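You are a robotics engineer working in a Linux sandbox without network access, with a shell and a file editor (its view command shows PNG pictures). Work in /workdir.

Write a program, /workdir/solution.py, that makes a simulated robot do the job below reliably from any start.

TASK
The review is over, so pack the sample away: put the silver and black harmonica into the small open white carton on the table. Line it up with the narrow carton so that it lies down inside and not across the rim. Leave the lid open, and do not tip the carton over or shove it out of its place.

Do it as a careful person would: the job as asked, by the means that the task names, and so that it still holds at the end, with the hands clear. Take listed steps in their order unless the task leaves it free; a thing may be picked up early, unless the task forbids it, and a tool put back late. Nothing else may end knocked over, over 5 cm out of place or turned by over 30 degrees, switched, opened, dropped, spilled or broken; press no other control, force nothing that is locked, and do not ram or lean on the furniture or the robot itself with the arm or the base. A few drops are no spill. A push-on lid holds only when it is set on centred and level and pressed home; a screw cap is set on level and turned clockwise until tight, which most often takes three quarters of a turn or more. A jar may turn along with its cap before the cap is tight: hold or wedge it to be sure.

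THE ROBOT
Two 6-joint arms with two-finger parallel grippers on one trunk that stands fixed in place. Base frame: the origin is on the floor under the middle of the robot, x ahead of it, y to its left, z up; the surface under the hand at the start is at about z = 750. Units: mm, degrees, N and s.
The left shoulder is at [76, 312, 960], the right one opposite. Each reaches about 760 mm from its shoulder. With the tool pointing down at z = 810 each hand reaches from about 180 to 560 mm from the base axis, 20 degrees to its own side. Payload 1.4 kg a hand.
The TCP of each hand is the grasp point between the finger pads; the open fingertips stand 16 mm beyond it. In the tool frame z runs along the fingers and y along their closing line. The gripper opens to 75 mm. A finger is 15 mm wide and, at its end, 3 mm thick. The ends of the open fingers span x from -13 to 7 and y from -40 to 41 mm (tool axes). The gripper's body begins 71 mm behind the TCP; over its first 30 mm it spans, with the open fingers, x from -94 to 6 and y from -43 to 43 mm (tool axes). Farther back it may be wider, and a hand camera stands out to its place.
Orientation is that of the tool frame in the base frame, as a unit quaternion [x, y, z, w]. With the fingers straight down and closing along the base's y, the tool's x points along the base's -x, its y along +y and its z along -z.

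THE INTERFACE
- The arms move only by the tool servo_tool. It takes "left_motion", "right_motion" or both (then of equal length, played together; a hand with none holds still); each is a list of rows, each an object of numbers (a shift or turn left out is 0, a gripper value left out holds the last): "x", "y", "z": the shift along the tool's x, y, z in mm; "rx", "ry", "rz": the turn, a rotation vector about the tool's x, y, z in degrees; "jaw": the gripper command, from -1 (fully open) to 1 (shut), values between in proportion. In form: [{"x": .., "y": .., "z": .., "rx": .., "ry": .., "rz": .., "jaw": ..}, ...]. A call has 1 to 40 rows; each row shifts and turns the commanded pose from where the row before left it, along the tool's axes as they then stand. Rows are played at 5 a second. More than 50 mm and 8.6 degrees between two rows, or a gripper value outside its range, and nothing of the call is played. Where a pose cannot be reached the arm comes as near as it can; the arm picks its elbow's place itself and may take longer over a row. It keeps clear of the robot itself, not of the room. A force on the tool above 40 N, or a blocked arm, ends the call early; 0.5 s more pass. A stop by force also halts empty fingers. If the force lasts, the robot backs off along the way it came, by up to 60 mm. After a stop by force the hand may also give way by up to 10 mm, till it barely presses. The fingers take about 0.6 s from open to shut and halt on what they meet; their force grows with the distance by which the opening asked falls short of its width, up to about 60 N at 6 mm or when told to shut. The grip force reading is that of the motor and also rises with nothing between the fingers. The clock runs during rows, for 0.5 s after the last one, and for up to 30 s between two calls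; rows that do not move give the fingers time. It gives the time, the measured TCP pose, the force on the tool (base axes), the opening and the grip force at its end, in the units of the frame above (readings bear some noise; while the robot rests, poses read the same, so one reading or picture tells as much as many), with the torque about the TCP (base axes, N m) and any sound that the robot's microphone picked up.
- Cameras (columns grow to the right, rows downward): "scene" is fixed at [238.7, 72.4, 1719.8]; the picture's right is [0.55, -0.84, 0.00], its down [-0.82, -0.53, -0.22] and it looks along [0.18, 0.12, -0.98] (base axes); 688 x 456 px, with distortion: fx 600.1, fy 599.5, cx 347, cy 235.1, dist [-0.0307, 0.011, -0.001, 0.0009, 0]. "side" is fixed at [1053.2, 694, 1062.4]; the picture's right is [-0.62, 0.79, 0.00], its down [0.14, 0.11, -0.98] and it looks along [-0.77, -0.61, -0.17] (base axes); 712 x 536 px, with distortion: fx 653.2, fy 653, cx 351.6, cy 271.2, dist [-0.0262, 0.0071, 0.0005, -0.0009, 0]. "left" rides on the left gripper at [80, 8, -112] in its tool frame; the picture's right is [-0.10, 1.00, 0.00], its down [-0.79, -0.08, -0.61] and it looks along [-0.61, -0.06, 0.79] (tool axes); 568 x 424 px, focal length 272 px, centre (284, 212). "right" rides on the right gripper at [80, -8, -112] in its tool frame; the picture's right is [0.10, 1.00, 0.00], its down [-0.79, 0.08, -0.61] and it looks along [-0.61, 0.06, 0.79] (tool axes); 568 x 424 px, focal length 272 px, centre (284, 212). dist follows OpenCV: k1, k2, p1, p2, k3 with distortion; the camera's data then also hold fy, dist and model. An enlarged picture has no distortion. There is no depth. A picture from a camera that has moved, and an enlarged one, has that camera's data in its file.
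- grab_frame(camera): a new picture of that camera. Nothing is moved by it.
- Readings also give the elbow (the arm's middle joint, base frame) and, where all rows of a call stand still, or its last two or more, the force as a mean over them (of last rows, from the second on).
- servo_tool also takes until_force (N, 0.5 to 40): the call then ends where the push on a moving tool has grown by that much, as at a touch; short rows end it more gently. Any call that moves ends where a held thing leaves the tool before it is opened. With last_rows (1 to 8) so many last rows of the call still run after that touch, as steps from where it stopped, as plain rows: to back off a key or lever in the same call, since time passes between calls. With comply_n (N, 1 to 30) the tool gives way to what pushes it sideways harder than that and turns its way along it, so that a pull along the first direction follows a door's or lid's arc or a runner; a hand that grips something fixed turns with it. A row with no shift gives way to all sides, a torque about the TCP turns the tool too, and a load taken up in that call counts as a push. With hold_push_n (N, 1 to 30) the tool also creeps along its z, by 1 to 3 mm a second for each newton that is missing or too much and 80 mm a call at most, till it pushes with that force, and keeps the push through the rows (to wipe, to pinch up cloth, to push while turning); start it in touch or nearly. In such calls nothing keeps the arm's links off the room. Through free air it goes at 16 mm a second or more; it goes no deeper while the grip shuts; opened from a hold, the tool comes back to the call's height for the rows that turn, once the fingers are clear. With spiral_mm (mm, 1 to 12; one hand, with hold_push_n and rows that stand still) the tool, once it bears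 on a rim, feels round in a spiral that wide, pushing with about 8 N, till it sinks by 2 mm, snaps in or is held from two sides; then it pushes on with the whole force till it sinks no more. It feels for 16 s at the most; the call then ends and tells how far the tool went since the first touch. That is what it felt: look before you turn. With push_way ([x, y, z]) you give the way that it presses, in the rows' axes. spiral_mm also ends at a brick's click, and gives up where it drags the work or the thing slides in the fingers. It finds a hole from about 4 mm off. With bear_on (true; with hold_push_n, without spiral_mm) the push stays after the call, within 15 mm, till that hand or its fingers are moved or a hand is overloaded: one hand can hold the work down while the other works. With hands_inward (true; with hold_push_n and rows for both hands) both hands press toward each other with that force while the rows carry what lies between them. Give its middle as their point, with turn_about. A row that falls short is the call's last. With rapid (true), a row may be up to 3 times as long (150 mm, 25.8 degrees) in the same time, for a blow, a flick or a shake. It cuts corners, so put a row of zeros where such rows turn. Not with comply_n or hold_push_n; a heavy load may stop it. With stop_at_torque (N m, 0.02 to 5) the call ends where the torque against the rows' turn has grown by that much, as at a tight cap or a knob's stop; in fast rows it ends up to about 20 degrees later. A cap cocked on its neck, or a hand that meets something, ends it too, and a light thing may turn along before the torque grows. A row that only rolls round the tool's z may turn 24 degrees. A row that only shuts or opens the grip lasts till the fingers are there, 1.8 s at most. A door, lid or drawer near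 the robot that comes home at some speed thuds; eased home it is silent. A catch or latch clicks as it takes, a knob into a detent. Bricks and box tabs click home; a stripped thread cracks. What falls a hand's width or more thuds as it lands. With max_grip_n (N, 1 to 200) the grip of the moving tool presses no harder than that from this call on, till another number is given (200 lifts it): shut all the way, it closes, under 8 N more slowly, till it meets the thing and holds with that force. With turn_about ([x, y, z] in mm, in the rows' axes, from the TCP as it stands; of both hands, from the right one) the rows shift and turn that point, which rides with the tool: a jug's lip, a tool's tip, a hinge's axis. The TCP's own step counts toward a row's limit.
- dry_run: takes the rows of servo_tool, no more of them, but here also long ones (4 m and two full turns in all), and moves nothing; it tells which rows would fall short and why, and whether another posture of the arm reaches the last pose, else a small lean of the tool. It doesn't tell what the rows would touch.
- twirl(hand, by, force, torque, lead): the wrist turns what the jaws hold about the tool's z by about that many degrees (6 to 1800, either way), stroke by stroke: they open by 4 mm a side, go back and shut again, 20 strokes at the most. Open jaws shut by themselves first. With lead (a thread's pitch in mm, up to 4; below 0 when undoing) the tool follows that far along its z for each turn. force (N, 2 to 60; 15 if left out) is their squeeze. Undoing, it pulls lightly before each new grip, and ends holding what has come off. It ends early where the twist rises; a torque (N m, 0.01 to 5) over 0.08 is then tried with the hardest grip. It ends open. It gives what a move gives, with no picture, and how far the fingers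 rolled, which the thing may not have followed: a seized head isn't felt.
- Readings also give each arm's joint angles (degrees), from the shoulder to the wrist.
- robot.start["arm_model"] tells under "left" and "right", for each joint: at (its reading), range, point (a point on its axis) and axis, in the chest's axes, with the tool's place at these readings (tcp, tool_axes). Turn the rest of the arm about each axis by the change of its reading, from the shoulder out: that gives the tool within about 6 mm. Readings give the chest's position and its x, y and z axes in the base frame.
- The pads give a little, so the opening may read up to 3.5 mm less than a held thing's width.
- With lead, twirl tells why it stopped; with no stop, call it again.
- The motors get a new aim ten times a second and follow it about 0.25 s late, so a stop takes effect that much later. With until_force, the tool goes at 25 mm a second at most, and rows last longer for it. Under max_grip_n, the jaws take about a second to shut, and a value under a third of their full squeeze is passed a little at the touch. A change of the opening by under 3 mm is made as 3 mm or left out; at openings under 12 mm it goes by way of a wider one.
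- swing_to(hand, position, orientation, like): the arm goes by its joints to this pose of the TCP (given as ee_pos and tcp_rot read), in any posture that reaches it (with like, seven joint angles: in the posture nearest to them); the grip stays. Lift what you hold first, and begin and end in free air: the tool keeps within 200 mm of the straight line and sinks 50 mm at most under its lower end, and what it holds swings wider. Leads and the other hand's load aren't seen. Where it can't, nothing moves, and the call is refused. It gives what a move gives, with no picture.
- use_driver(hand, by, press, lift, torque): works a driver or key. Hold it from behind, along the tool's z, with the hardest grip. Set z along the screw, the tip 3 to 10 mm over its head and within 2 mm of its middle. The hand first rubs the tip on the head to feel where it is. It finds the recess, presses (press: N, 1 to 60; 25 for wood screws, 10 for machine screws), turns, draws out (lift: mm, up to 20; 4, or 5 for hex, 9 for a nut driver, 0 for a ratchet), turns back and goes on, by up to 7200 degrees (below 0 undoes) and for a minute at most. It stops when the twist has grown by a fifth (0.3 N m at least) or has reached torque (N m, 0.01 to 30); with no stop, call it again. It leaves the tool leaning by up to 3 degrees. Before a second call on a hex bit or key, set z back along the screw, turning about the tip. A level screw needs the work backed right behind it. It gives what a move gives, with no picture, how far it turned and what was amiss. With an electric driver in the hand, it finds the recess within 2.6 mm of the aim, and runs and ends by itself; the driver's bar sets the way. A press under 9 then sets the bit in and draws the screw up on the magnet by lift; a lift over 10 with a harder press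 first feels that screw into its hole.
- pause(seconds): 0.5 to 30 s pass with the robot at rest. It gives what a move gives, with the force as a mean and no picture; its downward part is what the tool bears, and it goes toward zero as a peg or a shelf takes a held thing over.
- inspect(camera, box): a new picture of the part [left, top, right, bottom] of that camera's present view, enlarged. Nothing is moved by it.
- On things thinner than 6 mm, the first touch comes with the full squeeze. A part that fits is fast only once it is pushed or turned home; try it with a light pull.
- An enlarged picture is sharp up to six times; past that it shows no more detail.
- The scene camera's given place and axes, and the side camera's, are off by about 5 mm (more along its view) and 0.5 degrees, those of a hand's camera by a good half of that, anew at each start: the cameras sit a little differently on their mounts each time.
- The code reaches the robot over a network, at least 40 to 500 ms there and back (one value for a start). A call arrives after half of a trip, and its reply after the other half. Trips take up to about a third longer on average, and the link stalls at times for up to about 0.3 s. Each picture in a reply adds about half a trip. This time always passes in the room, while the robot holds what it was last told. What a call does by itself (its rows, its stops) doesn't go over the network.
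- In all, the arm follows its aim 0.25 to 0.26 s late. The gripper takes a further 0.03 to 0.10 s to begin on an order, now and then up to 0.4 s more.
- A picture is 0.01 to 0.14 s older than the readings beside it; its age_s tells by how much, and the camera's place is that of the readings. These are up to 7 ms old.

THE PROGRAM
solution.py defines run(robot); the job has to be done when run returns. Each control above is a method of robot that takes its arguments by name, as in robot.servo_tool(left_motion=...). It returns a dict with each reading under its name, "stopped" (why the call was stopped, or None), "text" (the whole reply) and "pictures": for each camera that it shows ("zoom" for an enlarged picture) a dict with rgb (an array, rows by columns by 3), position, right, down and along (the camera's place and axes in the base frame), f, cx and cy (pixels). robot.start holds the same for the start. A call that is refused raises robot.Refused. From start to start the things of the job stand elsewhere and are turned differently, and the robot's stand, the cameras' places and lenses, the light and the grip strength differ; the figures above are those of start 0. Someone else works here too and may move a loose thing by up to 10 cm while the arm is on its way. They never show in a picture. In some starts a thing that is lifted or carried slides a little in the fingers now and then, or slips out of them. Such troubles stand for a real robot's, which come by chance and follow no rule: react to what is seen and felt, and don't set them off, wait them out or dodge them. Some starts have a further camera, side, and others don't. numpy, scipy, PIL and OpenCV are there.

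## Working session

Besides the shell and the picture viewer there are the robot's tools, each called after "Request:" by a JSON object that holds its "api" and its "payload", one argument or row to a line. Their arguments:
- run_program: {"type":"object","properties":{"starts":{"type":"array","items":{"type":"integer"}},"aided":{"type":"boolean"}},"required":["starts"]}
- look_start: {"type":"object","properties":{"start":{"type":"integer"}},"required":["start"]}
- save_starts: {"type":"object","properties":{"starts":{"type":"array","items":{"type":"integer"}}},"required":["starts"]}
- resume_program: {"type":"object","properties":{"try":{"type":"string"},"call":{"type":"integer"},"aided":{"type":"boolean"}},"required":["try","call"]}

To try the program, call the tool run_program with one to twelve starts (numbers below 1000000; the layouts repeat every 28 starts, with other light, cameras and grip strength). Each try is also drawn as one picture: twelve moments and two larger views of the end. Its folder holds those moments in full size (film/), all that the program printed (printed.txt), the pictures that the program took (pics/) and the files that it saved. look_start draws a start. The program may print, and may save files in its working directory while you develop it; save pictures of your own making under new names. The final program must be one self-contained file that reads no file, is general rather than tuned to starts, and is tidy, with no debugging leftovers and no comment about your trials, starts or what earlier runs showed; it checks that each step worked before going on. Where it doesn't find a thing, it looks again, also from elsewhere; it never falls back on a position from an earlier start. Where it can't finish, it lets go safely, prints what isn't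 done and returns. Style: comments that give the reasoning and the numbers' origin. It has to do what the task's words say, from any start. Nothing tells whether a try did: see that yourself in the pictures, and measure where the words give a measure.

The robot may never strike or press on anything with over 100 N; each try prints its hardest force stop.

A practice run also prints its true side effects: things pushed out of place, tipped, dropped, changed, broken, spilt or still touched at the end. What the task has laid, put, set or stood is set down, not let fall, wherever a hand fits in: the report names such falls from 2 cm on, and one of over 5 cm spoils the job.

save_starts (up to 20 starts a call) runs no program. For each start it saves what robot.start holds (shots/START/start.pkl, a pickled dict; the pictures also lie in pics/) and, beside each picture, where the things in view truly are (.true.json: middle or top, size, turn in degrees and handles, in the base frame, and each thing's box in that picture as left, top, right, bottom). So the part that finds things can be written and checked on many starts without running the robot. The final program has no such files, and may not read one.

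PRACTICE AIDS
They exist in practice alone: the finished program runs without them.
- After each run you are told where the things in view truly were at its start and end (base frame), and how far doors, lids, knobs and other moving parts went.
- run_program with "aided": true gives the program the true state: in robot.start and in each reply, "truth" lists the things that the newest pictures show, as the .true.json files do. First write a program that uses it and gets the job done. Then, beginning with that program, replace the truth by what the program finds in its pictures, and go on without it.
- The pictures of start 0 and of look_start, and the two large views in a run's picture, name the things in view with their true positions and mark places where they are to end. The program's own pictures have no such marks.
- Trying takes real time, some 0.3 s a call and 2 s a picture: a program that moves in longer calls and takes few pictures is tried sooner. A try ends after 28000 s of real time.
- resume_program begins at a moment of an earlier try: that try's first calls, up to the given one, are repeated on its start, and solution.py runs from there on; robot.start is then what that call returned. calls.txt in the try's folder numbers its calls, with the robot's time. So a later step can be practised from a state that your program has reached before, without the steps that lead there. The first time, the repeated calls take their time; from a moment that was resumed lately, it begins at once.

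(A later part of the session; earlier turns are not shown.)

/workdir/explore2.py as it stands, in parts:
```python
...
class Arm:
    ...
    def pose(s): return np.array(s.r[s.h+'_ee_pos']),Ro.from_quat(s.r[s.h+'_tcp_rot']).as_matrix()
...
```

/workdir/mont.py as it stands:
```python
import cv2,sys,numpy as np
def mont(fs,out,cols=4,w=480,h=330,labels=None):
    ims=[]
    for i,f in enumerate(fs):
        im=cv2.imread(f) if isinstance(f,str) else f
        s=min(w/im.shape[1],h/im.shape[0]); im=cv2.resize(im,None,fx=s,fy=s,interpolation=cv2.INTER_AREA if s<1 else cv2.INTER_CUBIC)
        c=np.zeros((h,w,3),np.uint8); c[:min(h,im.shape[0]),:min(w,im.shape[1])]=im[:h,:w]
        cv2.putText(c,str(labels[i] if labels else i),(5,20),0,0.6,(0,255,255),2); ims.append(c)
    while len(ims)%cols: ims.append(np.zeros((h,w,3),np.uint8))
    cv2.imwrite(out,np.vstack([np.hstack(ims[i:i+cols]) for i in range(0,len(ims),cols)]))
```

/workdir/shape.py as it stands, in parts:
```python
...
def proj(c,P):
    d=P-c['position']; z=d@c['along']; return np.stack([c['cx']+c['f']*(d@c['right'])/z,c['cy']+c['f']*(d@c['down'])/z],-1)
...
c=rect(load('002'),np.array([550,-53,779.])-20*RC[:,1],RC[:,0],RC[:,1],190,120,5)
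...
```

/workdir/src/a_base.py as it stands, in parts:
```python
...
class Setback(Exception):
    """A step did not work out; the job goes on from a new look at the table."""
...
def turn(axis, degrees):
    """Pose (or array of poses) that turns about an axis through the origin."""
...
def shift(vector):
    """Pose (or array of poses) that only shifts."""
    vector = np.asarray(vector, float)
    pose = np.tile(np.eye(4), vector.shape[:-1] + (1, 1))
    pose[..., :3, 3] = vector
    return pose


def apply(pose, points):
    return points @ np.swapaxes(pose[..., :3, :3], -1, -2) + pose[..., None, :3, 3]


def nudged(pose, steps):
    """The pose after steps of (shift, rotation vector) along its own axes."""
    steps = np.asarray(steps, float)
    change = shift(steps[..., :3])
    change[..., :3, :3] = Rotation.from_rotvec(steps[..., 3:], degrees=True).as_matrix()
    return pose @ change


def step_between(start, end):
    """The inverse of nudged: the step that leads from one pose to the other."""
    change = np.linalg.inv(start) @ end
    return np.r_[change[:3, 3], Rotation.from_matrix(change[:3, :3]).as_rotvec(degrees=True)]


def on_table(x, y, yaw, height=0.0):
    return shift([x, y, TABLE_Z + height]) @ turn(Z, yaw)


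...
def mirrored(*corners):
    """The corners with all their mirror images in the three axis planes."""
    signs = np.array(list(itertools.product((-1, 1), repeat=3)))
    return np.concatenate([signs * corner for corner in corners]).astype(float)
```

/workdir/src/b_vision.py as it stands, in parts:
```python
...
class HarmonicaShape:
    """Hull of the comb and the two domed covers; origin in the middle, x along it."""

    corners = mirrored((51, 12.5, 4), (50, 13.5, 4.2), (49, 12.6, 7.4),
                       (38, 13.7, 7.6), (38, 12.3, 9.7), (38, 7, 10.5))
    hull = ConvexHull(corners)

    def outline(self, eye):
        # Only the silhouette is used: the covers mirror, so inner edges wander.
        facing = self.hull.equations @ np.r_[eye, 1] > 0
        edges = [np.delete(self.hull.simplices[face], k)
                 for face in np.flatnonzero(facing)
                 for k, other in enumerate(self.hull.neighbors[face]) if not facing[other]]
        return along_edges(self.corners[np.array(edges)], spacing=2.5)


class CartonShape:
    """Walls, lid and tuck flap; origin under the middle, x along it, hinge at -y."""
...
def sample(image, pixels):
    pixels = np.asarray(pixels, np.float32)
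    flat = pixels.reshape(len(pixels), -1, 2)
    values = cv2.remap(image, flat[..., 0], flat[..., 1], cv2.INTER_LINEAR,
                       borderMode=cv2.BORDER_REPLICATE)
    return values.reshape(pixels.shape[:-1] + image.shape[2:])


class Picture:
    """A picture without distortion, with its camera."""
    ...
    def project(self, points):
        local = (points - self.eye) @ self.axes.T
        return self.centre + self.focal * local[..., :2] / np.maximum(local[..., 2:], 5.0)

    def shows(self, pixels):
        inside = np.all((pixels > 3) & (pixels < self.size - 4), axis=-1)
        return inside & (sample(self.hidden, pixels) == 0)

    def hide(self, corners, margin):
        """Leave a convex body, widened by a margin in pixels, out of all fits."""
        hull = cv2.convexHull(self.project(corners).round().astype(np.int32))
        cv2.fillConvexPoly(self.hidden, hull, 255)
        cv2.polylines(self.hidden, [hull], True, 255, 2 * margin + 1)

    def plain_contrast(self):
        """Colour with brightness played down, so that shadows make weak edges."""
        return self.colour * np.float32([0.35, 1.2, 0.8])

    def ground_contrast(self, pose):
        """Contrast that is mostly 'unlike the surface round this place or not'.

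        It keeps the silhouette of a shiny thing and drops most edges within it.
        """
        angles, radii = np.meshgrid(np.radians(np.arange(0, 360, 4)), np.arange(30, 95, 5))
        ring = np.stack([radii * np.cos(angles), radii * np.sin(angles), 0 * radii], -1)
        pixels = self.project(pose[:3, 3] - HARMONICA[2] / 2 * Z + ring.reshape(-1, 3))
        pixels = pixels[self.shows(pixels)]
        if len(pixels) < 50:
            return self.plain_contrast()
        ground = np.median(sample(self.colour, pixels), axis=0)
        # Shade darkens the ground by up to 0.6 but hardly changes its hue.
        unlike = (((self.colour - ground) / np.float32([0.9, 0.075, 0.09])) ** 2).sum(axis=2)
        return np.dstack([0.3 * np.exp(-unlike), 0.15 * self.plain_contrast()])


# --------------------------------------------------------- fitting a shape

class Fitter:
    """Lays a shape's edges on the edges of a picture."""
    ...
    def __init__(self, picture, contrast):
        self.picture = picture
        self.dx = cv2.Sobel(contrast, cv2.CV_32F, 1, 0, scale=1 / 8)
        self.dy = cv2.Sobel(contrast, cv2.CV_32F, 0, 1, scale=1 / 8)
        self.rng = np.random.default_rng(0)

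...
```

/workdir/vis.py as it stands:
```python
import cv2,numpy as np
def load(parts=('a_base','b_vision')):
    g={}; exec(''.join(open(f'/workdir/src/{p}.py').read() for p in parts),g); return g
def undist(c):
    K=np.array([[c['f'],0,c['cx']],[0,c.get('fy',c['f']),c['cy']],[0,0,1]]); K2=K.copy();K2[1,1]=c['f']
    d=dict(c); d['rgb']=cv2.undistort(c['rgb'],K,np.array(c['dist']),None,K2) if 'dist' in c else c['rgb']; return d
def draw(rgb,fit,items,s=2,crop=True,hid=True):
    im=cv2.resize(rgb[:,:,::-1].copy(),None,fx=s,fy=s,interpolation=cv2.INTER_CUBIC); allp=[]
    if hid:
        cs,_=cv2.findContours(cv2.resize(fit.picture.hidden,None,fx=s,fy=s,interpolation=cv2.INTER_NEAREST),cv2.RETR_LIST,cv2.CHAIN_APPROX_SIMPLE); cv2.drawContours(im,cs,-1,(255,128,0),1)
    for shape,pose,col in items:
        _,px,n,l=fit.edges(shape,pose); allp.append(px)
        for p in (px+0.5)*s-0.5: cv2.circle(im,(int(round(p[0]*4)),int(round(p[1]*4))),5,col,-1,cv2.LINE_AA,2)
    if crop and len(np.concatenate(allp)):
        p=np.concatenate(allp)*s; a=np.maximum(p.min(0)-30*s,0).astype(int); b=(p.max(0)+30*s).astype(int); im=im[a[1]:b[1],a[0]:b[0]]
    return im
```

```bash
cd /workdir; cat > t_hand.py <<'E'
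import pickle,json,time,numpy as np
from vis import *
from mont import mont
globals().update(load())
np.set_printoptions(precision=1,suppress=True,linewidth=200)
FINGER=np.array([(x,t,z) for z,xs,th in((16,(1,7),3),(-8,(-13,7),9),(-71,(-48,7),26)) for x in xs for t in(0,th)],float)
BODY=np.array(list(itertools.product((-94,6),(-50,50),(-100,-66))),float)
ims=[];lab=[]
for run,dx in(('004_start0',0),('004_start1',50)):
    L=pickle.load(open(f'runs/{run}/log.pkl','rb'))
    for tag,cam,data,(p,R),gap,truth in L:
        if cam!='left' or tag in('h60','shut'): continue
        tool=shift(p); tool[:3,:3]=R; pic=Picture(data); t=time.time()
        for sg in(-1,1): pic.hide(apply(tool,(FINGER+[0,gap/2,0])*[1,sg,1]),5)
        pic.hide(apply(tool,BODY),5); items=[]
        if tag in('h110','h30','down'):
            G=on_table(600+dx,130,-90,10.5); F=Fitter(pic,pic.ground_contrast(G)); P,s=F.fit(HARMONICA_SHAPE,G,[12,12,8,4,4,4]); items=[(HARMONICA_SHAPE,P,(0,0,255))]
            held=np.linalg.inv(tool)@P
        elif tag=='lift':
            G=tool@held; G=G@shift([0,step_between(G,tool@shift(TIP))[1],0]); F=Fitter(pic,pic.ground_contrast(G)); P,s=F.fit(HARMONICA_SHAPE,G,[4,3,4,6,4,4]); items=[(HARMONICA_SHAPE,P,(0,0,255))]
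            held=np.linalg.inv(tool)@P
        else:
            pic.hide(apply(tool@held,HARMONICA_SHAPE.corners),5)
            G=on_table(550+dx,-53,-26); C=CartonShape(140); F=Fitter(pic,pic.plain_contrast()); P,s=F.fit(C,G,[12,12,8,4,4,4]); items=[(C,P,(0,0,255))]
        print(run,tag,step_between(G,P),round(s,2),round(time.time()-t,1))
        ims.append(draw(data['rgb'],F,items,3)); lab.append(tag)
mont(ims,'pics/m0.png',cols=5,w=390,h=430,labels=lab)
E
python3 t_hand.py
```

```text
004_start0 h110 [10.8  5.2  1.3  1.2  1.3 -1.9] 0.78 0.5
004_start0 h30 [18.1  5.8 -0.6  2.2 -0.6 -4.9] 0.91 0.4
004_start0 down [31.4  1.9  2.1  0.8  6.5 -4.3] 0.9 0.3
004_start0 lift [ 0.6 -0.4  1.8  2.4  0.8 -0.1] 0.59 0.3
004_start0 near [ 3.4 -8.2  3.6  4.  -0.4 -4.6] 0.87 0.3
004_start0 over [ 8.8 -3.5  5.8  3.2 -0.7 -6.3] 0.95 0.4
004_start0 over2 [10.5 -1.4  4.7  3.3 -0.8 -5.4] 0.87 0.5
004_start1 h110 [11.  -0.9 -3.7  0.9  2.7  1. ] 0.93 0.4
004_start1 h30 [16.   1.1 -3.8 -1.   1.6  0.5] 0.94 0.3
004_start1 down [17.3  1.8 -3.2 -1.8  2.1  0.2] 0.93 0.4
004_start1 lift [ 0.7  0.7  2.7  4.1  0.8 -1. ] 0.73 0.3
004_start1 near [-5.4  1.4 -4.1 -2.8  2.8  0.3] 0.92 0.3
004_start1 over [-5.8  2.3 -4.7 -2.4  2.6 -0.4] 0.93 0.4
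004_start1 over2 [-3.6 -0.8 -6.  -3.9  1.1 -0.7] 0.89 0.3
```

View /workdir/pics/m0.png

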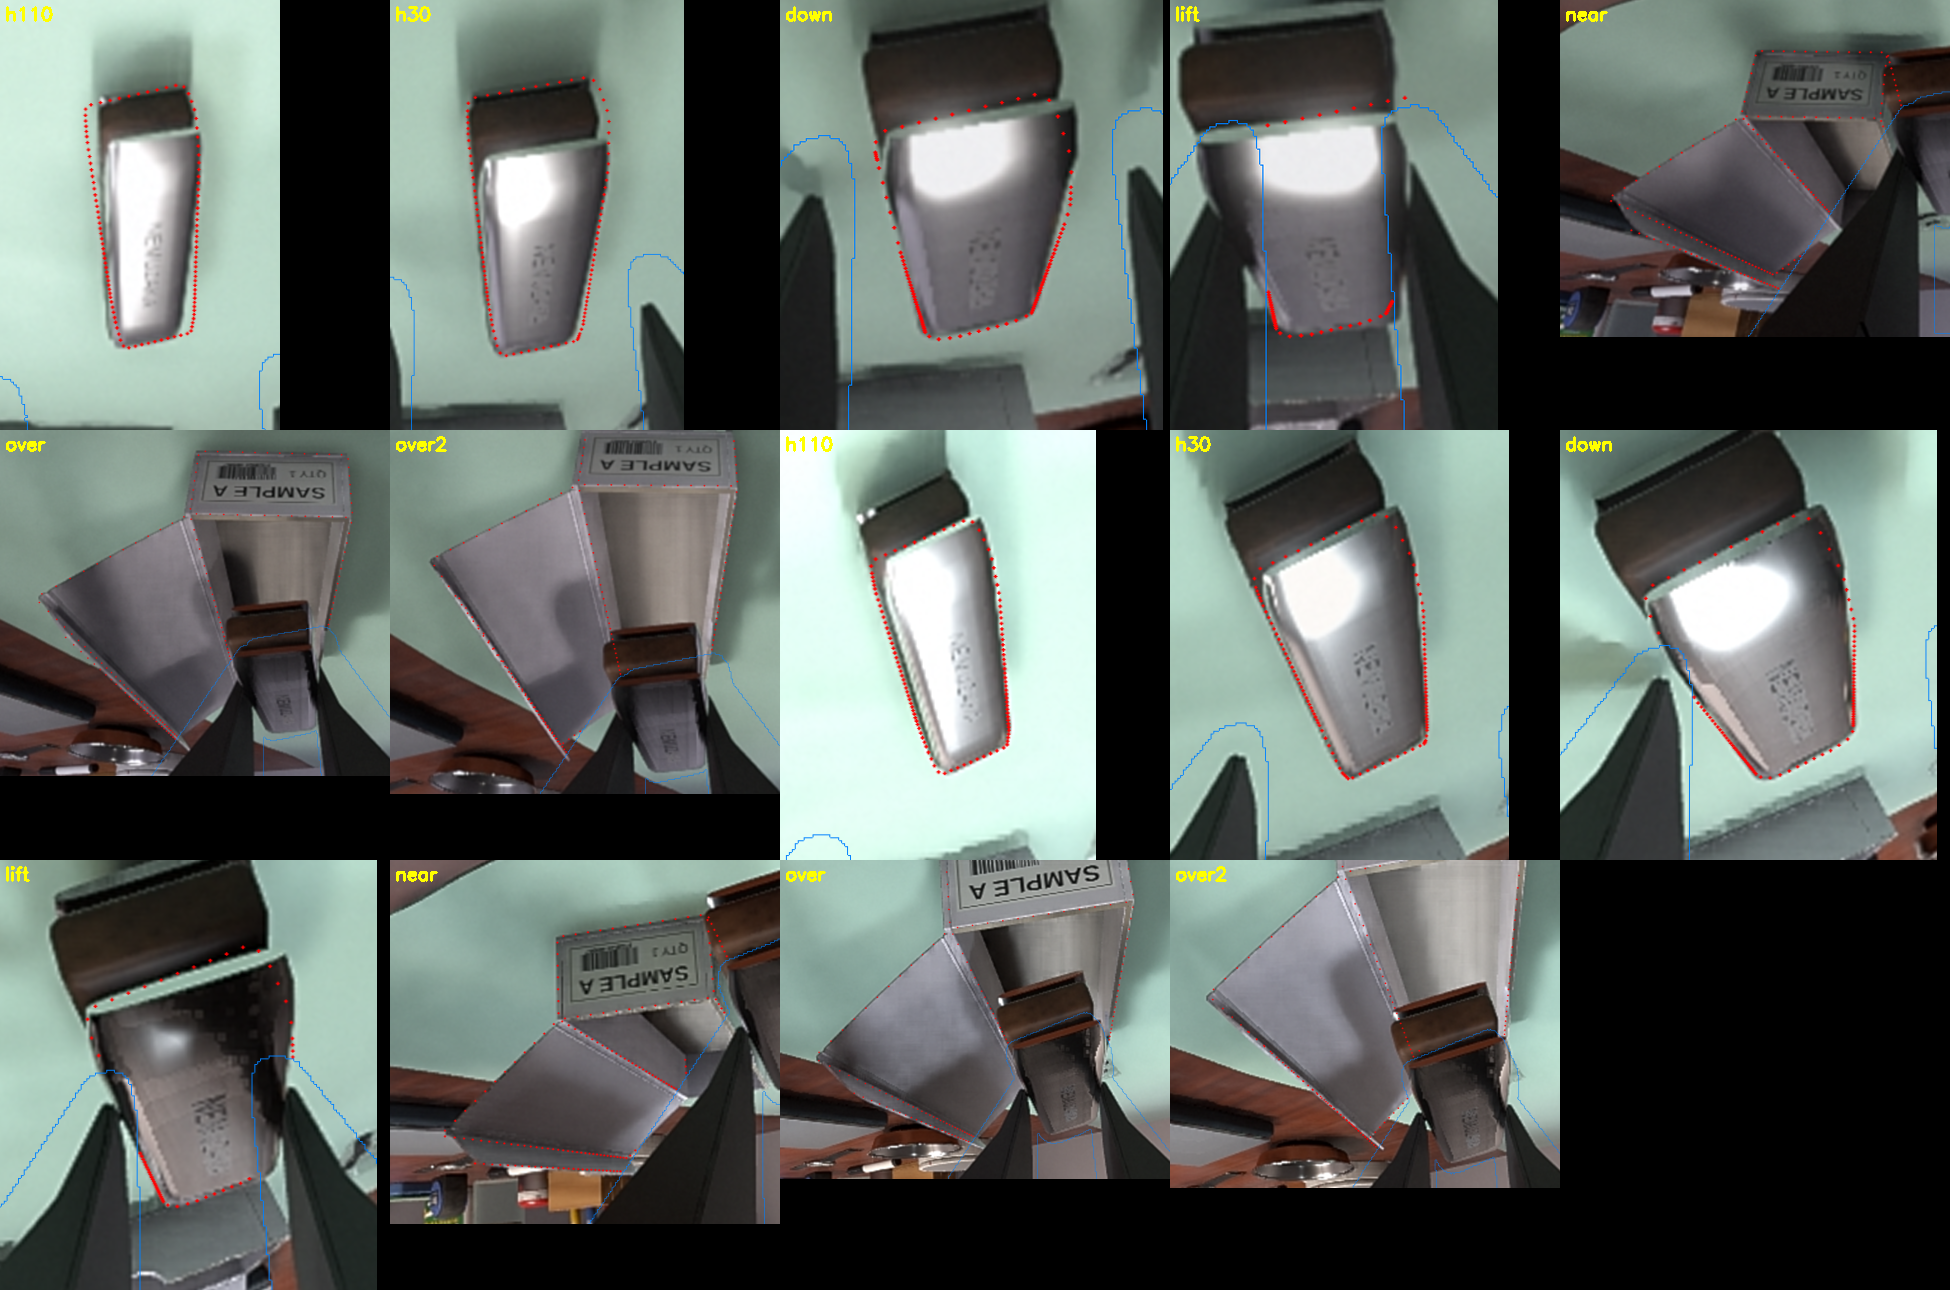

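```bash
cd /workdir; python3 - <<'E'
s=open('src/b_vision.py').read()
i=s.index('    def ground_contrast('); j=s.index('# --------------------------------------------------------- fitting')
s=s[:i]+'''    def silhouette_contrast(self, pose):
        """A picture of only 'table or not', for the harmonica expected at this pose."""
        angles, radii = np.meshgrid(np.radians(np.arange(0, 360, 4)), np.arange(30, 95, 5))
        ring = np.stack([radii * np.cos(angles), radii * np.sin(angles), 0 * radii], -1)
        pixels = self.project(pose[:3, 3] - HARMONICA[2] / 2 * Z + ring.reshape(-1, 3))
        pixels = pixels[self.shows(pixels)]
        if len(pixels) < 50:
            return self.plain_contrast()
        around = sample(self.colour, pixels)[:, 0]
        light, green, _ = np.moveaxis(self.colour, 2, 0)
        usual = np.median(around, axis=0)
        table = (((self.colour - usual) / [0.7, 0.06, 0.09]) ** 2).sum(axis=2) < 1
        # The cloth stays green in deep shade, also where its lit parts are burnt out.
        greenest = np.percentile(around[:, 1], 90)
        table |= (green > max(greenest - 0.075, 0.045)) & (light > usual[0] - 1.15)
        # The covers mirror the cloth in streaks up to 3 mm wide and have white
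        # highlights: close the streaks and fill what is enclosed.
        width = 2 * round(2.0 * self.focal / np.linalg.norm(pose[:3, 3] - self.eye)) + 1
        thing = cv2.morphologyEx((~table).astype(np.uint8), cv2.MORPH_CLOSE,
                                 cv2.getStructuringElement(cv2.MORPH_ELLIPSE, (width, width)))
        for hole in cv2.findContours(1 - thing, cv2.RETR_LIST, cv2.CHAIN_APPROX_SIMPLE)[0]:
            if cv2.contourArea(hole) < 60 * width ** 2:
                cv2.fillPoly(thing, [hole], 1)
        return 0.15 * cv2.GaussianBlur(thing.astype(np.float32), (0, 0), 1.2)[..., None]


'''+s[j:]
s=s.replace("around = sample(self.colour, pixels)[:, 0]","around = sample(self.colour, pixels)")
s=s.replace('''        self.dx = cv2.Sobel(contrast, cv2.CV_32F, 1, 0, scale=1 / 8)
        self.dy = cv2.Sobel(contrast, cv2.CV_32F, 0, 1, scale=1 / 8)
''','''        self.dx = cv2.Sobel(contrast, cv2.CV_32F, 1, 0, scale=1 / 8).reshape(contrast.shape)
        self.dy = cv2.Sobel(contrast, cv2.CV_32F, 0, 1, scale=1 / 8).reshape(contrast.shape)
''')
open('src/b_vision.py','w').write(s)
t=open('t_hand.py').read().replace("ground_contrast","silhouette_contrast").replace("if cam!='left' or tag in('h60','shut'): continue","if cam!='left' or tag in('shut','near','over','over2'): continue").replace("in('h110','h30','down')","in('h110','h60','h30','down')")
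t=t.replace("ims.append(draw(data['rgb'],F,items,3))","m=pic.silhouette_contrast(G)[...,0]; rgb=data['rgb'].copy(); rgb[abs(m-0.075)<0.022]=(255,255,0); ims.append(draw(rgb,F,items,3))")
open('t_hand.py','w').write(t)
E
python3 t_hand.py
```

```text
004_start0 h110 [ 9.6  3.8  2.3  0.7  1.9 -2.1] 0.66 0.4
004_start0 h60 [14.4  5.9  0.5  2.2  0.7 -3.3] 0.73 0.3
004_start0 h30 [20.7  6.1 -2.3  2.3 -1.  -5.2] 0.89 0.3
004_start0 down [17.6  3.4  1.4  2.4  0.3 -5.8] 0.86 0.3
004_start0 lift [ 1.6 -2.8  0.5  2.3  0.3  3.5] 0.56 0.3
004_start1 h110 [-2.6 -2.2 -1.6 -0.5 -2.   3.1] 0.64 0.3
004_start1 h60 [ 5.8  1.3 -6.6  1.8 -3.8  1.1] 0.88 0.3
004_start1 h30 [ 4.   1.2 -5.5 -0.  -4.   0.5] 0.87 0.3
004_start1 down [ 1.2  1.6 -4.1 -2.8 -3.7  0.1] 0.84 0.3
004_start1 lift [ 1.4  1.5  3.3  2.8  1.4 -0.8] 0.43 0.3
```

View /workdir/pics/m0.png

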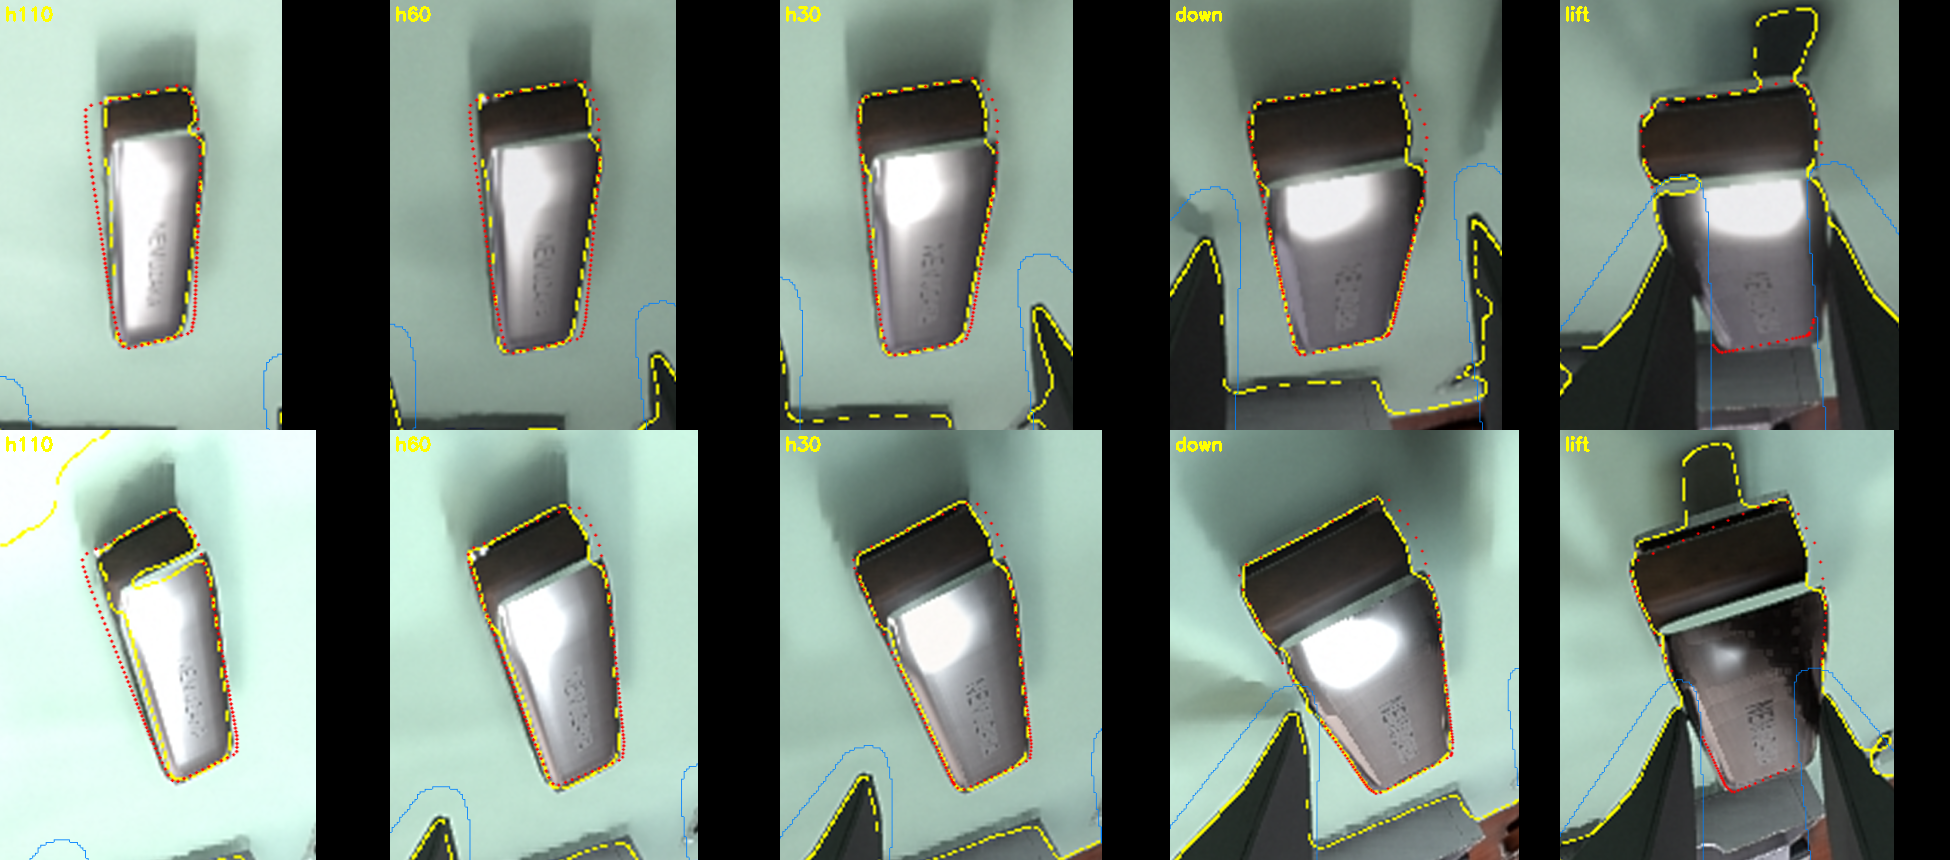

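```bash
cd /workdir; cat > shape2.py <<'E'
from shape import *
def rect2(c,O,ax,ay,w,h,s):
    a,b=np.meshgrid((np.arange(w*s)/s-w/2),(h/2-np.arange(h*s)/s)); P=O+a[...,None]*ax+b[...,None]*ay; u=proj(c,P).astype(np.float32)
    im=cv2.remap(c['bgr'],u[...,0],u[...,1],cv2.INTER_CUBIC); im=(255*(im/255.)**0.55).astype(np.uint8)
    for x in range(0,w,5): cv2.line(im,(x*s,0),(x*s,im.shape[0]),(0,255,255),1)
    for y in range(0,h,5): cv2.line(im,(0,y*s),(im.shape[1],y*s),(0,255,255),1)
    return im
a=rect2(load('003'),np.array([587,181,759.]),R[:,1]*-1,R[:,2],60,40,15)
b=rect2(load('001'),np.array([598,130-40,761.]),R[:,0],R[:,1],60,40,15)
cv2.imwrite('pics/m0.png',np.hstack([a,b]))
E
python3 shape2.py
```

```text
(no output)
```

View /workdir/pics/m0.png

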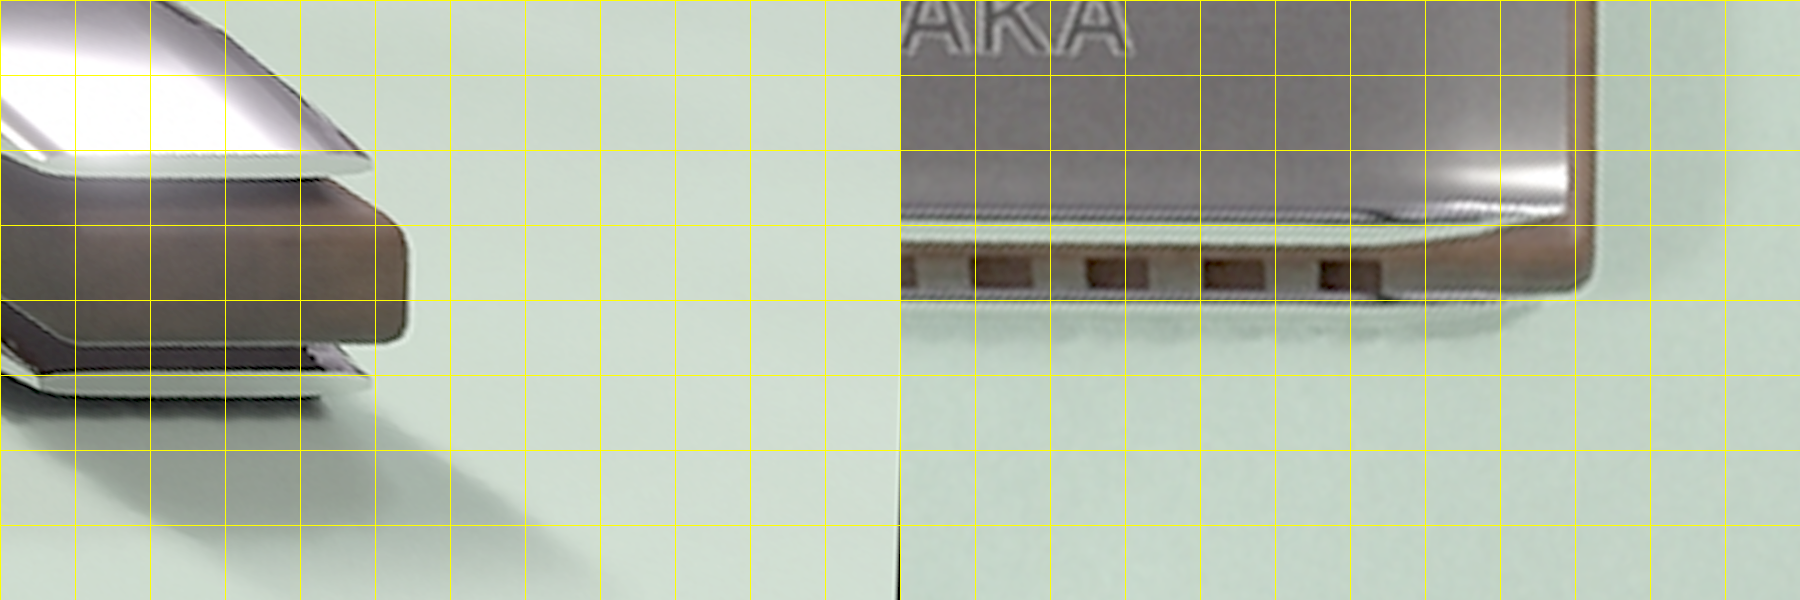

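```bash
cd /workdir; python3 - <<'E'
s=open('src/b_vision.py').read()
s=s.replace('''    corners = mirrored((51, 12.5, 4), (50, 13.5, 4.2), (49, 12.6, 7.4),
                       (38, 13.7, 7.6), (38, 12.3, 9.7), (38, 7, 10.5))''','''    corners = mirrored((51, 10.8, 4), (50, 11.6, 4), (49, 10.8, 7.4),
                       (38, 12.6, 8.0), (38, 11.5, 9.7), (38, 7, 10.5))''')
open('src/b_vision.py','w').write(s)
E
cat > src/c_arm.py <<'E'

# --------------------------------------------------------------- the hands

def finger_points(gap, sign):
    """Corners of one finger's wedge at four levels, in the tool frame."""
    levels = ((16, 1, 3), (-6, -12, 6), (-35, -28, 14), (-66, -46, 25))  # z, far x, thickness
    return np.array([(x, sign * (gap / 2 + y), z) for z, far, thick in levels
                     for x in (far, 7) for y in (0, thick)], float)


BODY = np.array(list(itertools.product((-94, 6), (-46, 46), (-100, -66))), float)
CAMERA_BOX = np.array([80, 0, -112]) + mirrored((18, 24, 18))


def hand_points(gap):
    return np.concatenate([finger_points(gap, -1), finger_points(gap, 1), BODY, CAMERA_BOX])


# Links of both arms, from robot.start["arm_model"] turned back to zero.
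SHOULDER_OUT, UPPER_ARM, WRIST_LINK = 20.0, 264.0, 74.0
FOREARM = np.array([-60.0, 0.0, 245.1])
WRIST_TO_TCP = np.array([44.0, 0.0, 166.3])
JOINT_LOW = np.array([-140, -88, 2, -88, -88, -118])
JOINT_HIGH = np.array([140, 118, 175, 88, 88, 118])


def pose_for(foot, joints):
    """Forward kinematics; foot is the first joint's axis at shoulder height."""
    pose = shift(foot)
    links = (SHOULDER_OUT * X, UPPER_ARM * Z, FOREARM, WRIST_LINK * Z, 0 * Z, WRIST_TO_TCP)
    for axis, angle, link in zip((Z, Y, Y, Y, X, Z), np.moveaxis(joints, -1, 0), links):
        pose = pose @ turn(axis, angle) @ shift(link)
    return pose


def joints_for(foot, poses):
    """Inverse kinematics: joint angles, and the mm of stretch that are left."""
    axes = poses[..., :3, :3]
    wrist = poses[..., :3, 3] - axes @ WRIST_TO_TCP - foot
    swing = np.arctan2(wrist[..., 1], wrist[..., 0])
    axes = turn(Z, -np.degrees(swing))[..., :3, :3] @ axes
    dip = np.arctan2(axes[..., 0, 2], axes[..., 2, 2]) % (2 * np.pi)
    sideways = -np.arcsin(np.clip(axes[..., 1, 2], -1, 1))
    twist = np.arctan2(axes[..., 1, 0], axes[..., 1, 1])
    out = np.hypot(wrist[..., 0], wrist[..., 1]) - SHOULDER_OUT - WRIST_LINK * np.sin(dip)
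    up = wrist[..., 2] - WRIST_LINK * np.cos(dip)
    span, forearm = np.hypot(out, up), np.linalg.norm(FOREARM)
    bend = np.arccos(np.clip((span ** 2 - UPPER_ARM ** 2 - forearm ** 2) / (2 * UPPER_ARM * forearm), -1, 1))
    shoulder = np.arctan2(out, up) - np.arctan2(forearm * np.sin(bend), UPPER_ARM + forearm * np.cos(bend))
    elbow = bend - np.arctan2(FOREARM[0], FOREARM[2])
    joints = np.stack([swing, shoulder, elbow, dip - shoulder - elbow, sideways, twist], -1)
    return np.degrees(joints), UPPER_ARM + forearm - span


class Arm:
    """One arm, with what has been learnt about its errors.

    Friction leaves each joint short of its command on the side it came from, so the
    command is set ahead by that much. The hand also points a few degrees off its
    reading; skew is that turn about the TCP, and all poses in and out allow for it.
    """

    # Degrees by which the joints trail in slow moves; the shoulder's is 8 mm at the hand.
    FRICTION = np.array([0.18, 0.85, 0.35, 0.2, 0.4, 0.25])

    def __init__(self, robot, name):
        self.robot, self.name, self.reply = robot, name, robot.start
        points = np.array(robot.start["arm_model"][name]["point"])
        self.foot = np.array(robot.start["chest position"]) + [*points[0, :2], points[1, 2]]
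        self.skew = np.eye(3)
        self.camera_error = None  # in the tool frame, once the fingertips have shown it
        self.command = self.reading
        self.lead = np.array([-self.FRICTION, self.FRICTION])  # for going down, and up, in angle
        self.way = np.zeros(6)                                 # from -1 to 1: how each joint last went

    @property
    def reading(self):
        pose = shift(self.reply[f"{self.name}_ee_pos"])
        pose[:3, :3] = Rotation.from_quat(self.reply[f"{self.name}_tcp_rot"]).as_matrix()
        return pose

    @property
    def pose(self):
        pose = self.reading
        pose[:3, :3] = self.skew @ pose[:3, :3]
        return pose

    @property
    def gap(self):
        return self.reply[f"{self.name}_finger_gap"]

    def solve(self, poses):
        read = np.array(poses)
        read[..., :3, :3] = self.skew.T @ read[..., :3, :3]
        return joints_for(self.foot, read)

    def strain(self, poses):
        """Cost of being near full stretch or a joint's end; infinite beyond them."""
        joints, stretch = self.solve(poses)
        room = np.minimum(joints - JOINT_LOW, JOINT_HIGH - joints).min(axis=-1)
        cost = (np.maximum(25 - stretch, 0) / 8) ** 2 + (np.maximum(12 - room, 0) / 5) ** 2
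        return np.where((stretch > 4) & (room > 2.5), cost, np.inf)

    def within_reach(self, pose):
        """The pose, drawn level toward the shoulder if the arm is too short for it."""
        for _ in range(4):
            wrist = apply(pose, -WRIST_TO_TCP[None])[0]
            inward = (self.foot - wrist) * [1, 1, 0]
            pose = shift(inward / np.linalg.norm(inward) * max(4 - self.solve(pose)[1], 0)) @ pose
        return pose

    def path(self, start, end, step):
        """Poses from start to end: the TCP goes straight, the hand turns as its joints allow."""
        ends = self.solve(np.array([start, end]))[0]
        count = int(np.ceil(max(np.linalg.norm(end[:3, 3] - start[:3, 3]) / step,
                                abs(ends[1] - ends[0]).max() / 5.5, 1)))
        shares = np.arange(1, count + 1)[:, None] / count
        poses = pose_for(self.foot, ends[0] + shares * (ends[1] - ends[0]))
        poses[:, :3, :3] = self.skew @ poses[:, :3, :3]
        poses[:, :3, 3] = start[:3, 3] + shares * (end[:3, 3] - start[:3, 3])
        return np.array([self.within_reach(pose) for pose in poses])

    def play(self, rows, **options):
        for first in range(0, len(rows), 40):
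            self.reply = self.robot.servo_tool(**{f"{self.name}_motion": rows[first:first + 40]}, **options)
            if self.reply["stopped"]:
                # The command then stays about where the hand is.
                self.command, self.way = self.reading, np.zeros(6)
                raise Setback(f"the {self.name} arm was stopped: {self.reply['stopped']}")

    def move(self, target, step=25.0, gap=None, touching=False):
        """Go to a pose in rows of step mm; touching says that something may hold it up."""
        joints = joints_for(self.foot, self.reading)[0]
        rows = []
        for aim in self.solve(self.path(self.pose, self.within_reach(target), step))[0]:
            self.way = np.clip(self.way + (aim - joints) / 0.08, -1, 1)
            joints = aim
            lead = self.lead.mean(axis=0) + self.way * np.diff(self.lead, axis=0)[0] / 2
            command = pose_for(self.foot, joints + lead)
            rows += self.rows_to(command)
        rows.append({"x": 0.0})  # time to come to rest
        if gap is not None:
            rows[0]["jaw"] = 1 - 2 * gap / FULL_GAP
        self.play(rows)
        if not touching:
            self.learn_friction(joints)

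    def rows_to(self, command):
        """Rows that bring the command to this pose, each within the limits for a row."""
        step = step_between(self.command, command)
        parts = int(max(np.linalg.norm(step[:3]) / 45, np.linalg.norm(step[3:]) / 8)) + 1
        rows = []
        for pose in nudged(self.command, np.outer(np.arange(1, parts + 1) / parts, step)):
            row = step_between(self.command, pose)
            rows.append(dict(zip(("x", "y", "z", "rx", "ry", "rz"), row.tolist())))
            self.command = pose
        return rows

    def learn_friction(self, aim):
        joints = joints_for(self.foot, self.reading)[0]
        shares = np.array([1 - self.way, 1 + self.way]) / 2
        self.lead += 0.6 * shares * np.clip(aim - joints, -0.8, 0.8)
        usual = np.array([-self.FRICTION, self.FRICTION])
        self.lead = np.clip(self.lead, usual - 1.0, usual + 1.0)
        self.lead[1] = np.maximum(self.lead[1], self.lead[0])
        # A larger difference is no friction: the command is not where it was thought to be.
        trail = joints_for(self.foot, self.command)[0] - joints
        if np.any(abs(trail) > self.FRICTION + 2.0):
            self.command = pose_for(self.foot, joints + (shares * self.lead).sum(axis=0))

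    def settle(self, target, step=12.0, tolerance=(4.0, 1.5, 3.0)):
        """Move, and correct twice at most; tolerance is along, across and up the fingers' plane."""
        target = self.within_reach(target)
        across = target[:3, 1] * [1, 1, 0] / np.hypot(*target[:2, 1])
        for _ in range(3):
            self.move(target, step)
            miss = np.array([np.cross(across, Z), across, Z]) @ (self.pose - target)[:3, 3]
            if np.all(abs(miss) < tolerance):
                return

    def set_gap(self, gap, **options):
        # The fingers may take 0.5 s to begin and 1 s to shut.
        self.play([{"jaw": 1 - 2 * gap / FULL_GAP}] * 4, **options)

    def park(self):
        """Rise, then draw back in front of the shoulder, out of the scene camera's view."""
        target = shift(self.foot + [200, 0.07 * self.foot[1], 40]) @ turn(Y, 180)
        rise = TABLE_Z + 130 - self.pose[2, 3]
        if rise > 5:
            self.move(shift(rise * Z) @ self.pose)
        if np.linalg.norm(self.pose[:3, 3] - target[:3, 3]) > 25:
            self.move(target, step=35, gap=FULL_GAP)

    def look(self):
        """A picture from the hand's camera, placed by all that is known, with the hand masked."""
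        picture = take_picture(self.robot, self.name)
        tcp = self.pose[:3, 3]
        picture.eye = tcp + self.skew @ (picture.eye - tcp)
        picture.axes = picture.axes @ self.skew.T
        if self.camera_error is None:
            self.camera_error = camera_error(picture, self.pose, self.gap)
        known = self.camera_error is not None
        if known:
            picture.eye += self.pose[:3, :3] @ self.camera_error
        for part in (finger_points(self.gap, -1), finger_points(self.gap, 1), BODY):
            picture.hide(apply(self.pose, part), 4 if known else 8)
        return picture

    def level(self, seen, yaw):
        """Learn the skew from a thing that truly lies level at this yaw; returns its pose."""
        level = turn(Z, yaw)
        change = level[:3, :3] @ seen[:3, :3].T
        self.skew = change @ self.skew
        tcp = self.pose[:3, 3]
        level[:3, 3] = tcp + change @ (seen[:3, 3] - tcp)
        return level


def take_picture(robot, camera, around=None):
    """A camera's whole view, or the part round a place at 2.2 px a mm. Neither is distorted."""
    whole = Picture(robot.start["pictures"][camera]) if around is not None else None
    size = np.array(robot.start["pictures"][camera]["rgb"].shape[1::-1])
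    box = [0, 0, *size]
    if around is not None:
        part = size * np.clip(whole.focal / np.linalg.norm(around - whole.eye) / 2.2, 1 / 6, 1)
        corner = np.clip(whole.project(around) - part / 2, 0, size - part)
        box = [*corner, *(corner + part)]
    return Picture(robot.inspect(camera=camera, box=[int(edge) for edge in box])["pictures"]["zoom"])


def camera_error(picture, tool, gap):
    """How far the hand's camera sits off its given place, told by the two fingertips.

    None unless both stand out clearly against what lies behind them.
    """
    tips = apply(tool, np.array([(5.5, sign * (gap / 2 + 1.6), 16) for sign in (-1, 1)]))
    expected = picture.project(tips)
    seen = []
    for column, row in expected.round().astype(int):
        # The fingers point up in the picture; the error is 12 px at most.
        window = picture.colour[row - 16:row + 26, column - 18:column + 19, 0]
        dark, light = np.percentile(window[-8:], 15), np.percentile(window[:4], 10)
        if light - dark < 0.6:
            return None
        mask = (np.exp(window) < (np.exp(dark) + np.exp(light)) / 2).astype(np.uint8)
        labels = cv2.connectedComponents(mask)[1]
        finger = labels[-1, window[-1].argmin()]
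        rows, columns = np.nonzero(labels == finger)
        top = rows <= rows.min() + 1
        if finger == 0 or rows.min() < 2 or np.ptp(columns[top]) > 9:
            return None
        seen.append((column - 18 + columns[top].mean(), row - 16 + rows.min() - 0.5))
    slopes = np.array([(picture.project(tips - axis) - expected).ravel() for axis in tool[:3, :3].T]).T
    misses = (np.array(seen) - expected).ravel()
    # The tips are found to 0.8 px, the mount is good to 3 mm.
    error = np.linalg.solve(slopes.T @ slopes + (0.8 / 3) ** 2 * np.eye(3), slopes.T @ misses)
    return error if abs(misses - slopes @ error).max() < 2 else None

E
cat > t_tips.py <<'E'
import pickle,numpy as np
from vis import *
globals().update(load(('a_base','b_vision','c_arm')))
np.set_printoptions(precision=1,suppress=True,linewidth=200)
for h in('left','right'):
    E=[]
    for s in range(40):
        d=pickle.load(open(f'shots/{s}/start.pkl','rb')); T=shift(d[h+'_ee_pos']); T[:3,:3]=Rotation.from_quat(d[h+'_tcp_rot']).as_matrix()
        e=camera_error(Picture(d['pictures'][h]),T,d[h+'_finger_gap'])
        if e is not None: E.append(e)
    print(h,len(E),np.mean(E,0),np.std(E,0))
for run in('004_start0','004_start1'):
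    for tag,cam,data,(p,R),gap,truth in pickle.load(open(f'runs/{run}/log.pkl','rb')):
        if cam=='left' and gap>40:
            T=shift(p);T[:3,:3]=R; print(run,tag,camera_error(Picture(data),T,gap))
f=np.array([60,300,960.]); q=np.array([20,50,60,30,-20,40.]); print(joints_for(f,pose_for(f,q)))
E
python3 t_tips.py
```

```text
left 0 nan nan
right 4 [ 0.2 -0.9  0.9] [1.7 0.4 1.1]
004_start0 h110 None
004_start0 h60 [3.2 1.  4.1]
004_start0 h30 [4.3 1.2 4. ]
004_start0 down [3.2 1.4 4.6]
004_start1 h110 [-1.7 -1.6  6.2]
004_start1 h60 [-2.6 -2.   7.6]
004_start1 h30 [-2.1 -1.3  5.9]
004_start1 down [-2.3 -1.5  6.3]
(array([ 20.,  50.,  60.,  30., -20.,  40.]), np.float64(41.45595842426303))
numpy/_core/fromnumeric.py:3860: RuntimeWarning: Mean of empty slice.
  return _methods._mean(a, axis=axis, dtype=dtype,
numpy/_core/_methods.py:144: RuntimeWarning: invalid value encountered in scalar divide
  ret = ret.dtype.type(ret / rcount)
numpy/_core/_methods.py:222: RuntimeWarning: Degrees of freedom <= 0 for slice
  ret = _var(a, axis=axis, dtype=dtype, out=out, ddof=ddof,
numpy/_core/_methods.py:180: RuntimeWarning: invalid value encountered in divide
  arrmean = um.true_divide(arrmean, div, out=arrmean,
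numpy/_core/_methods.py:214: RuntimeWarning: invalid value encountered in scalar divide
  ret = ret.dtype.type(ret / rcount)
```

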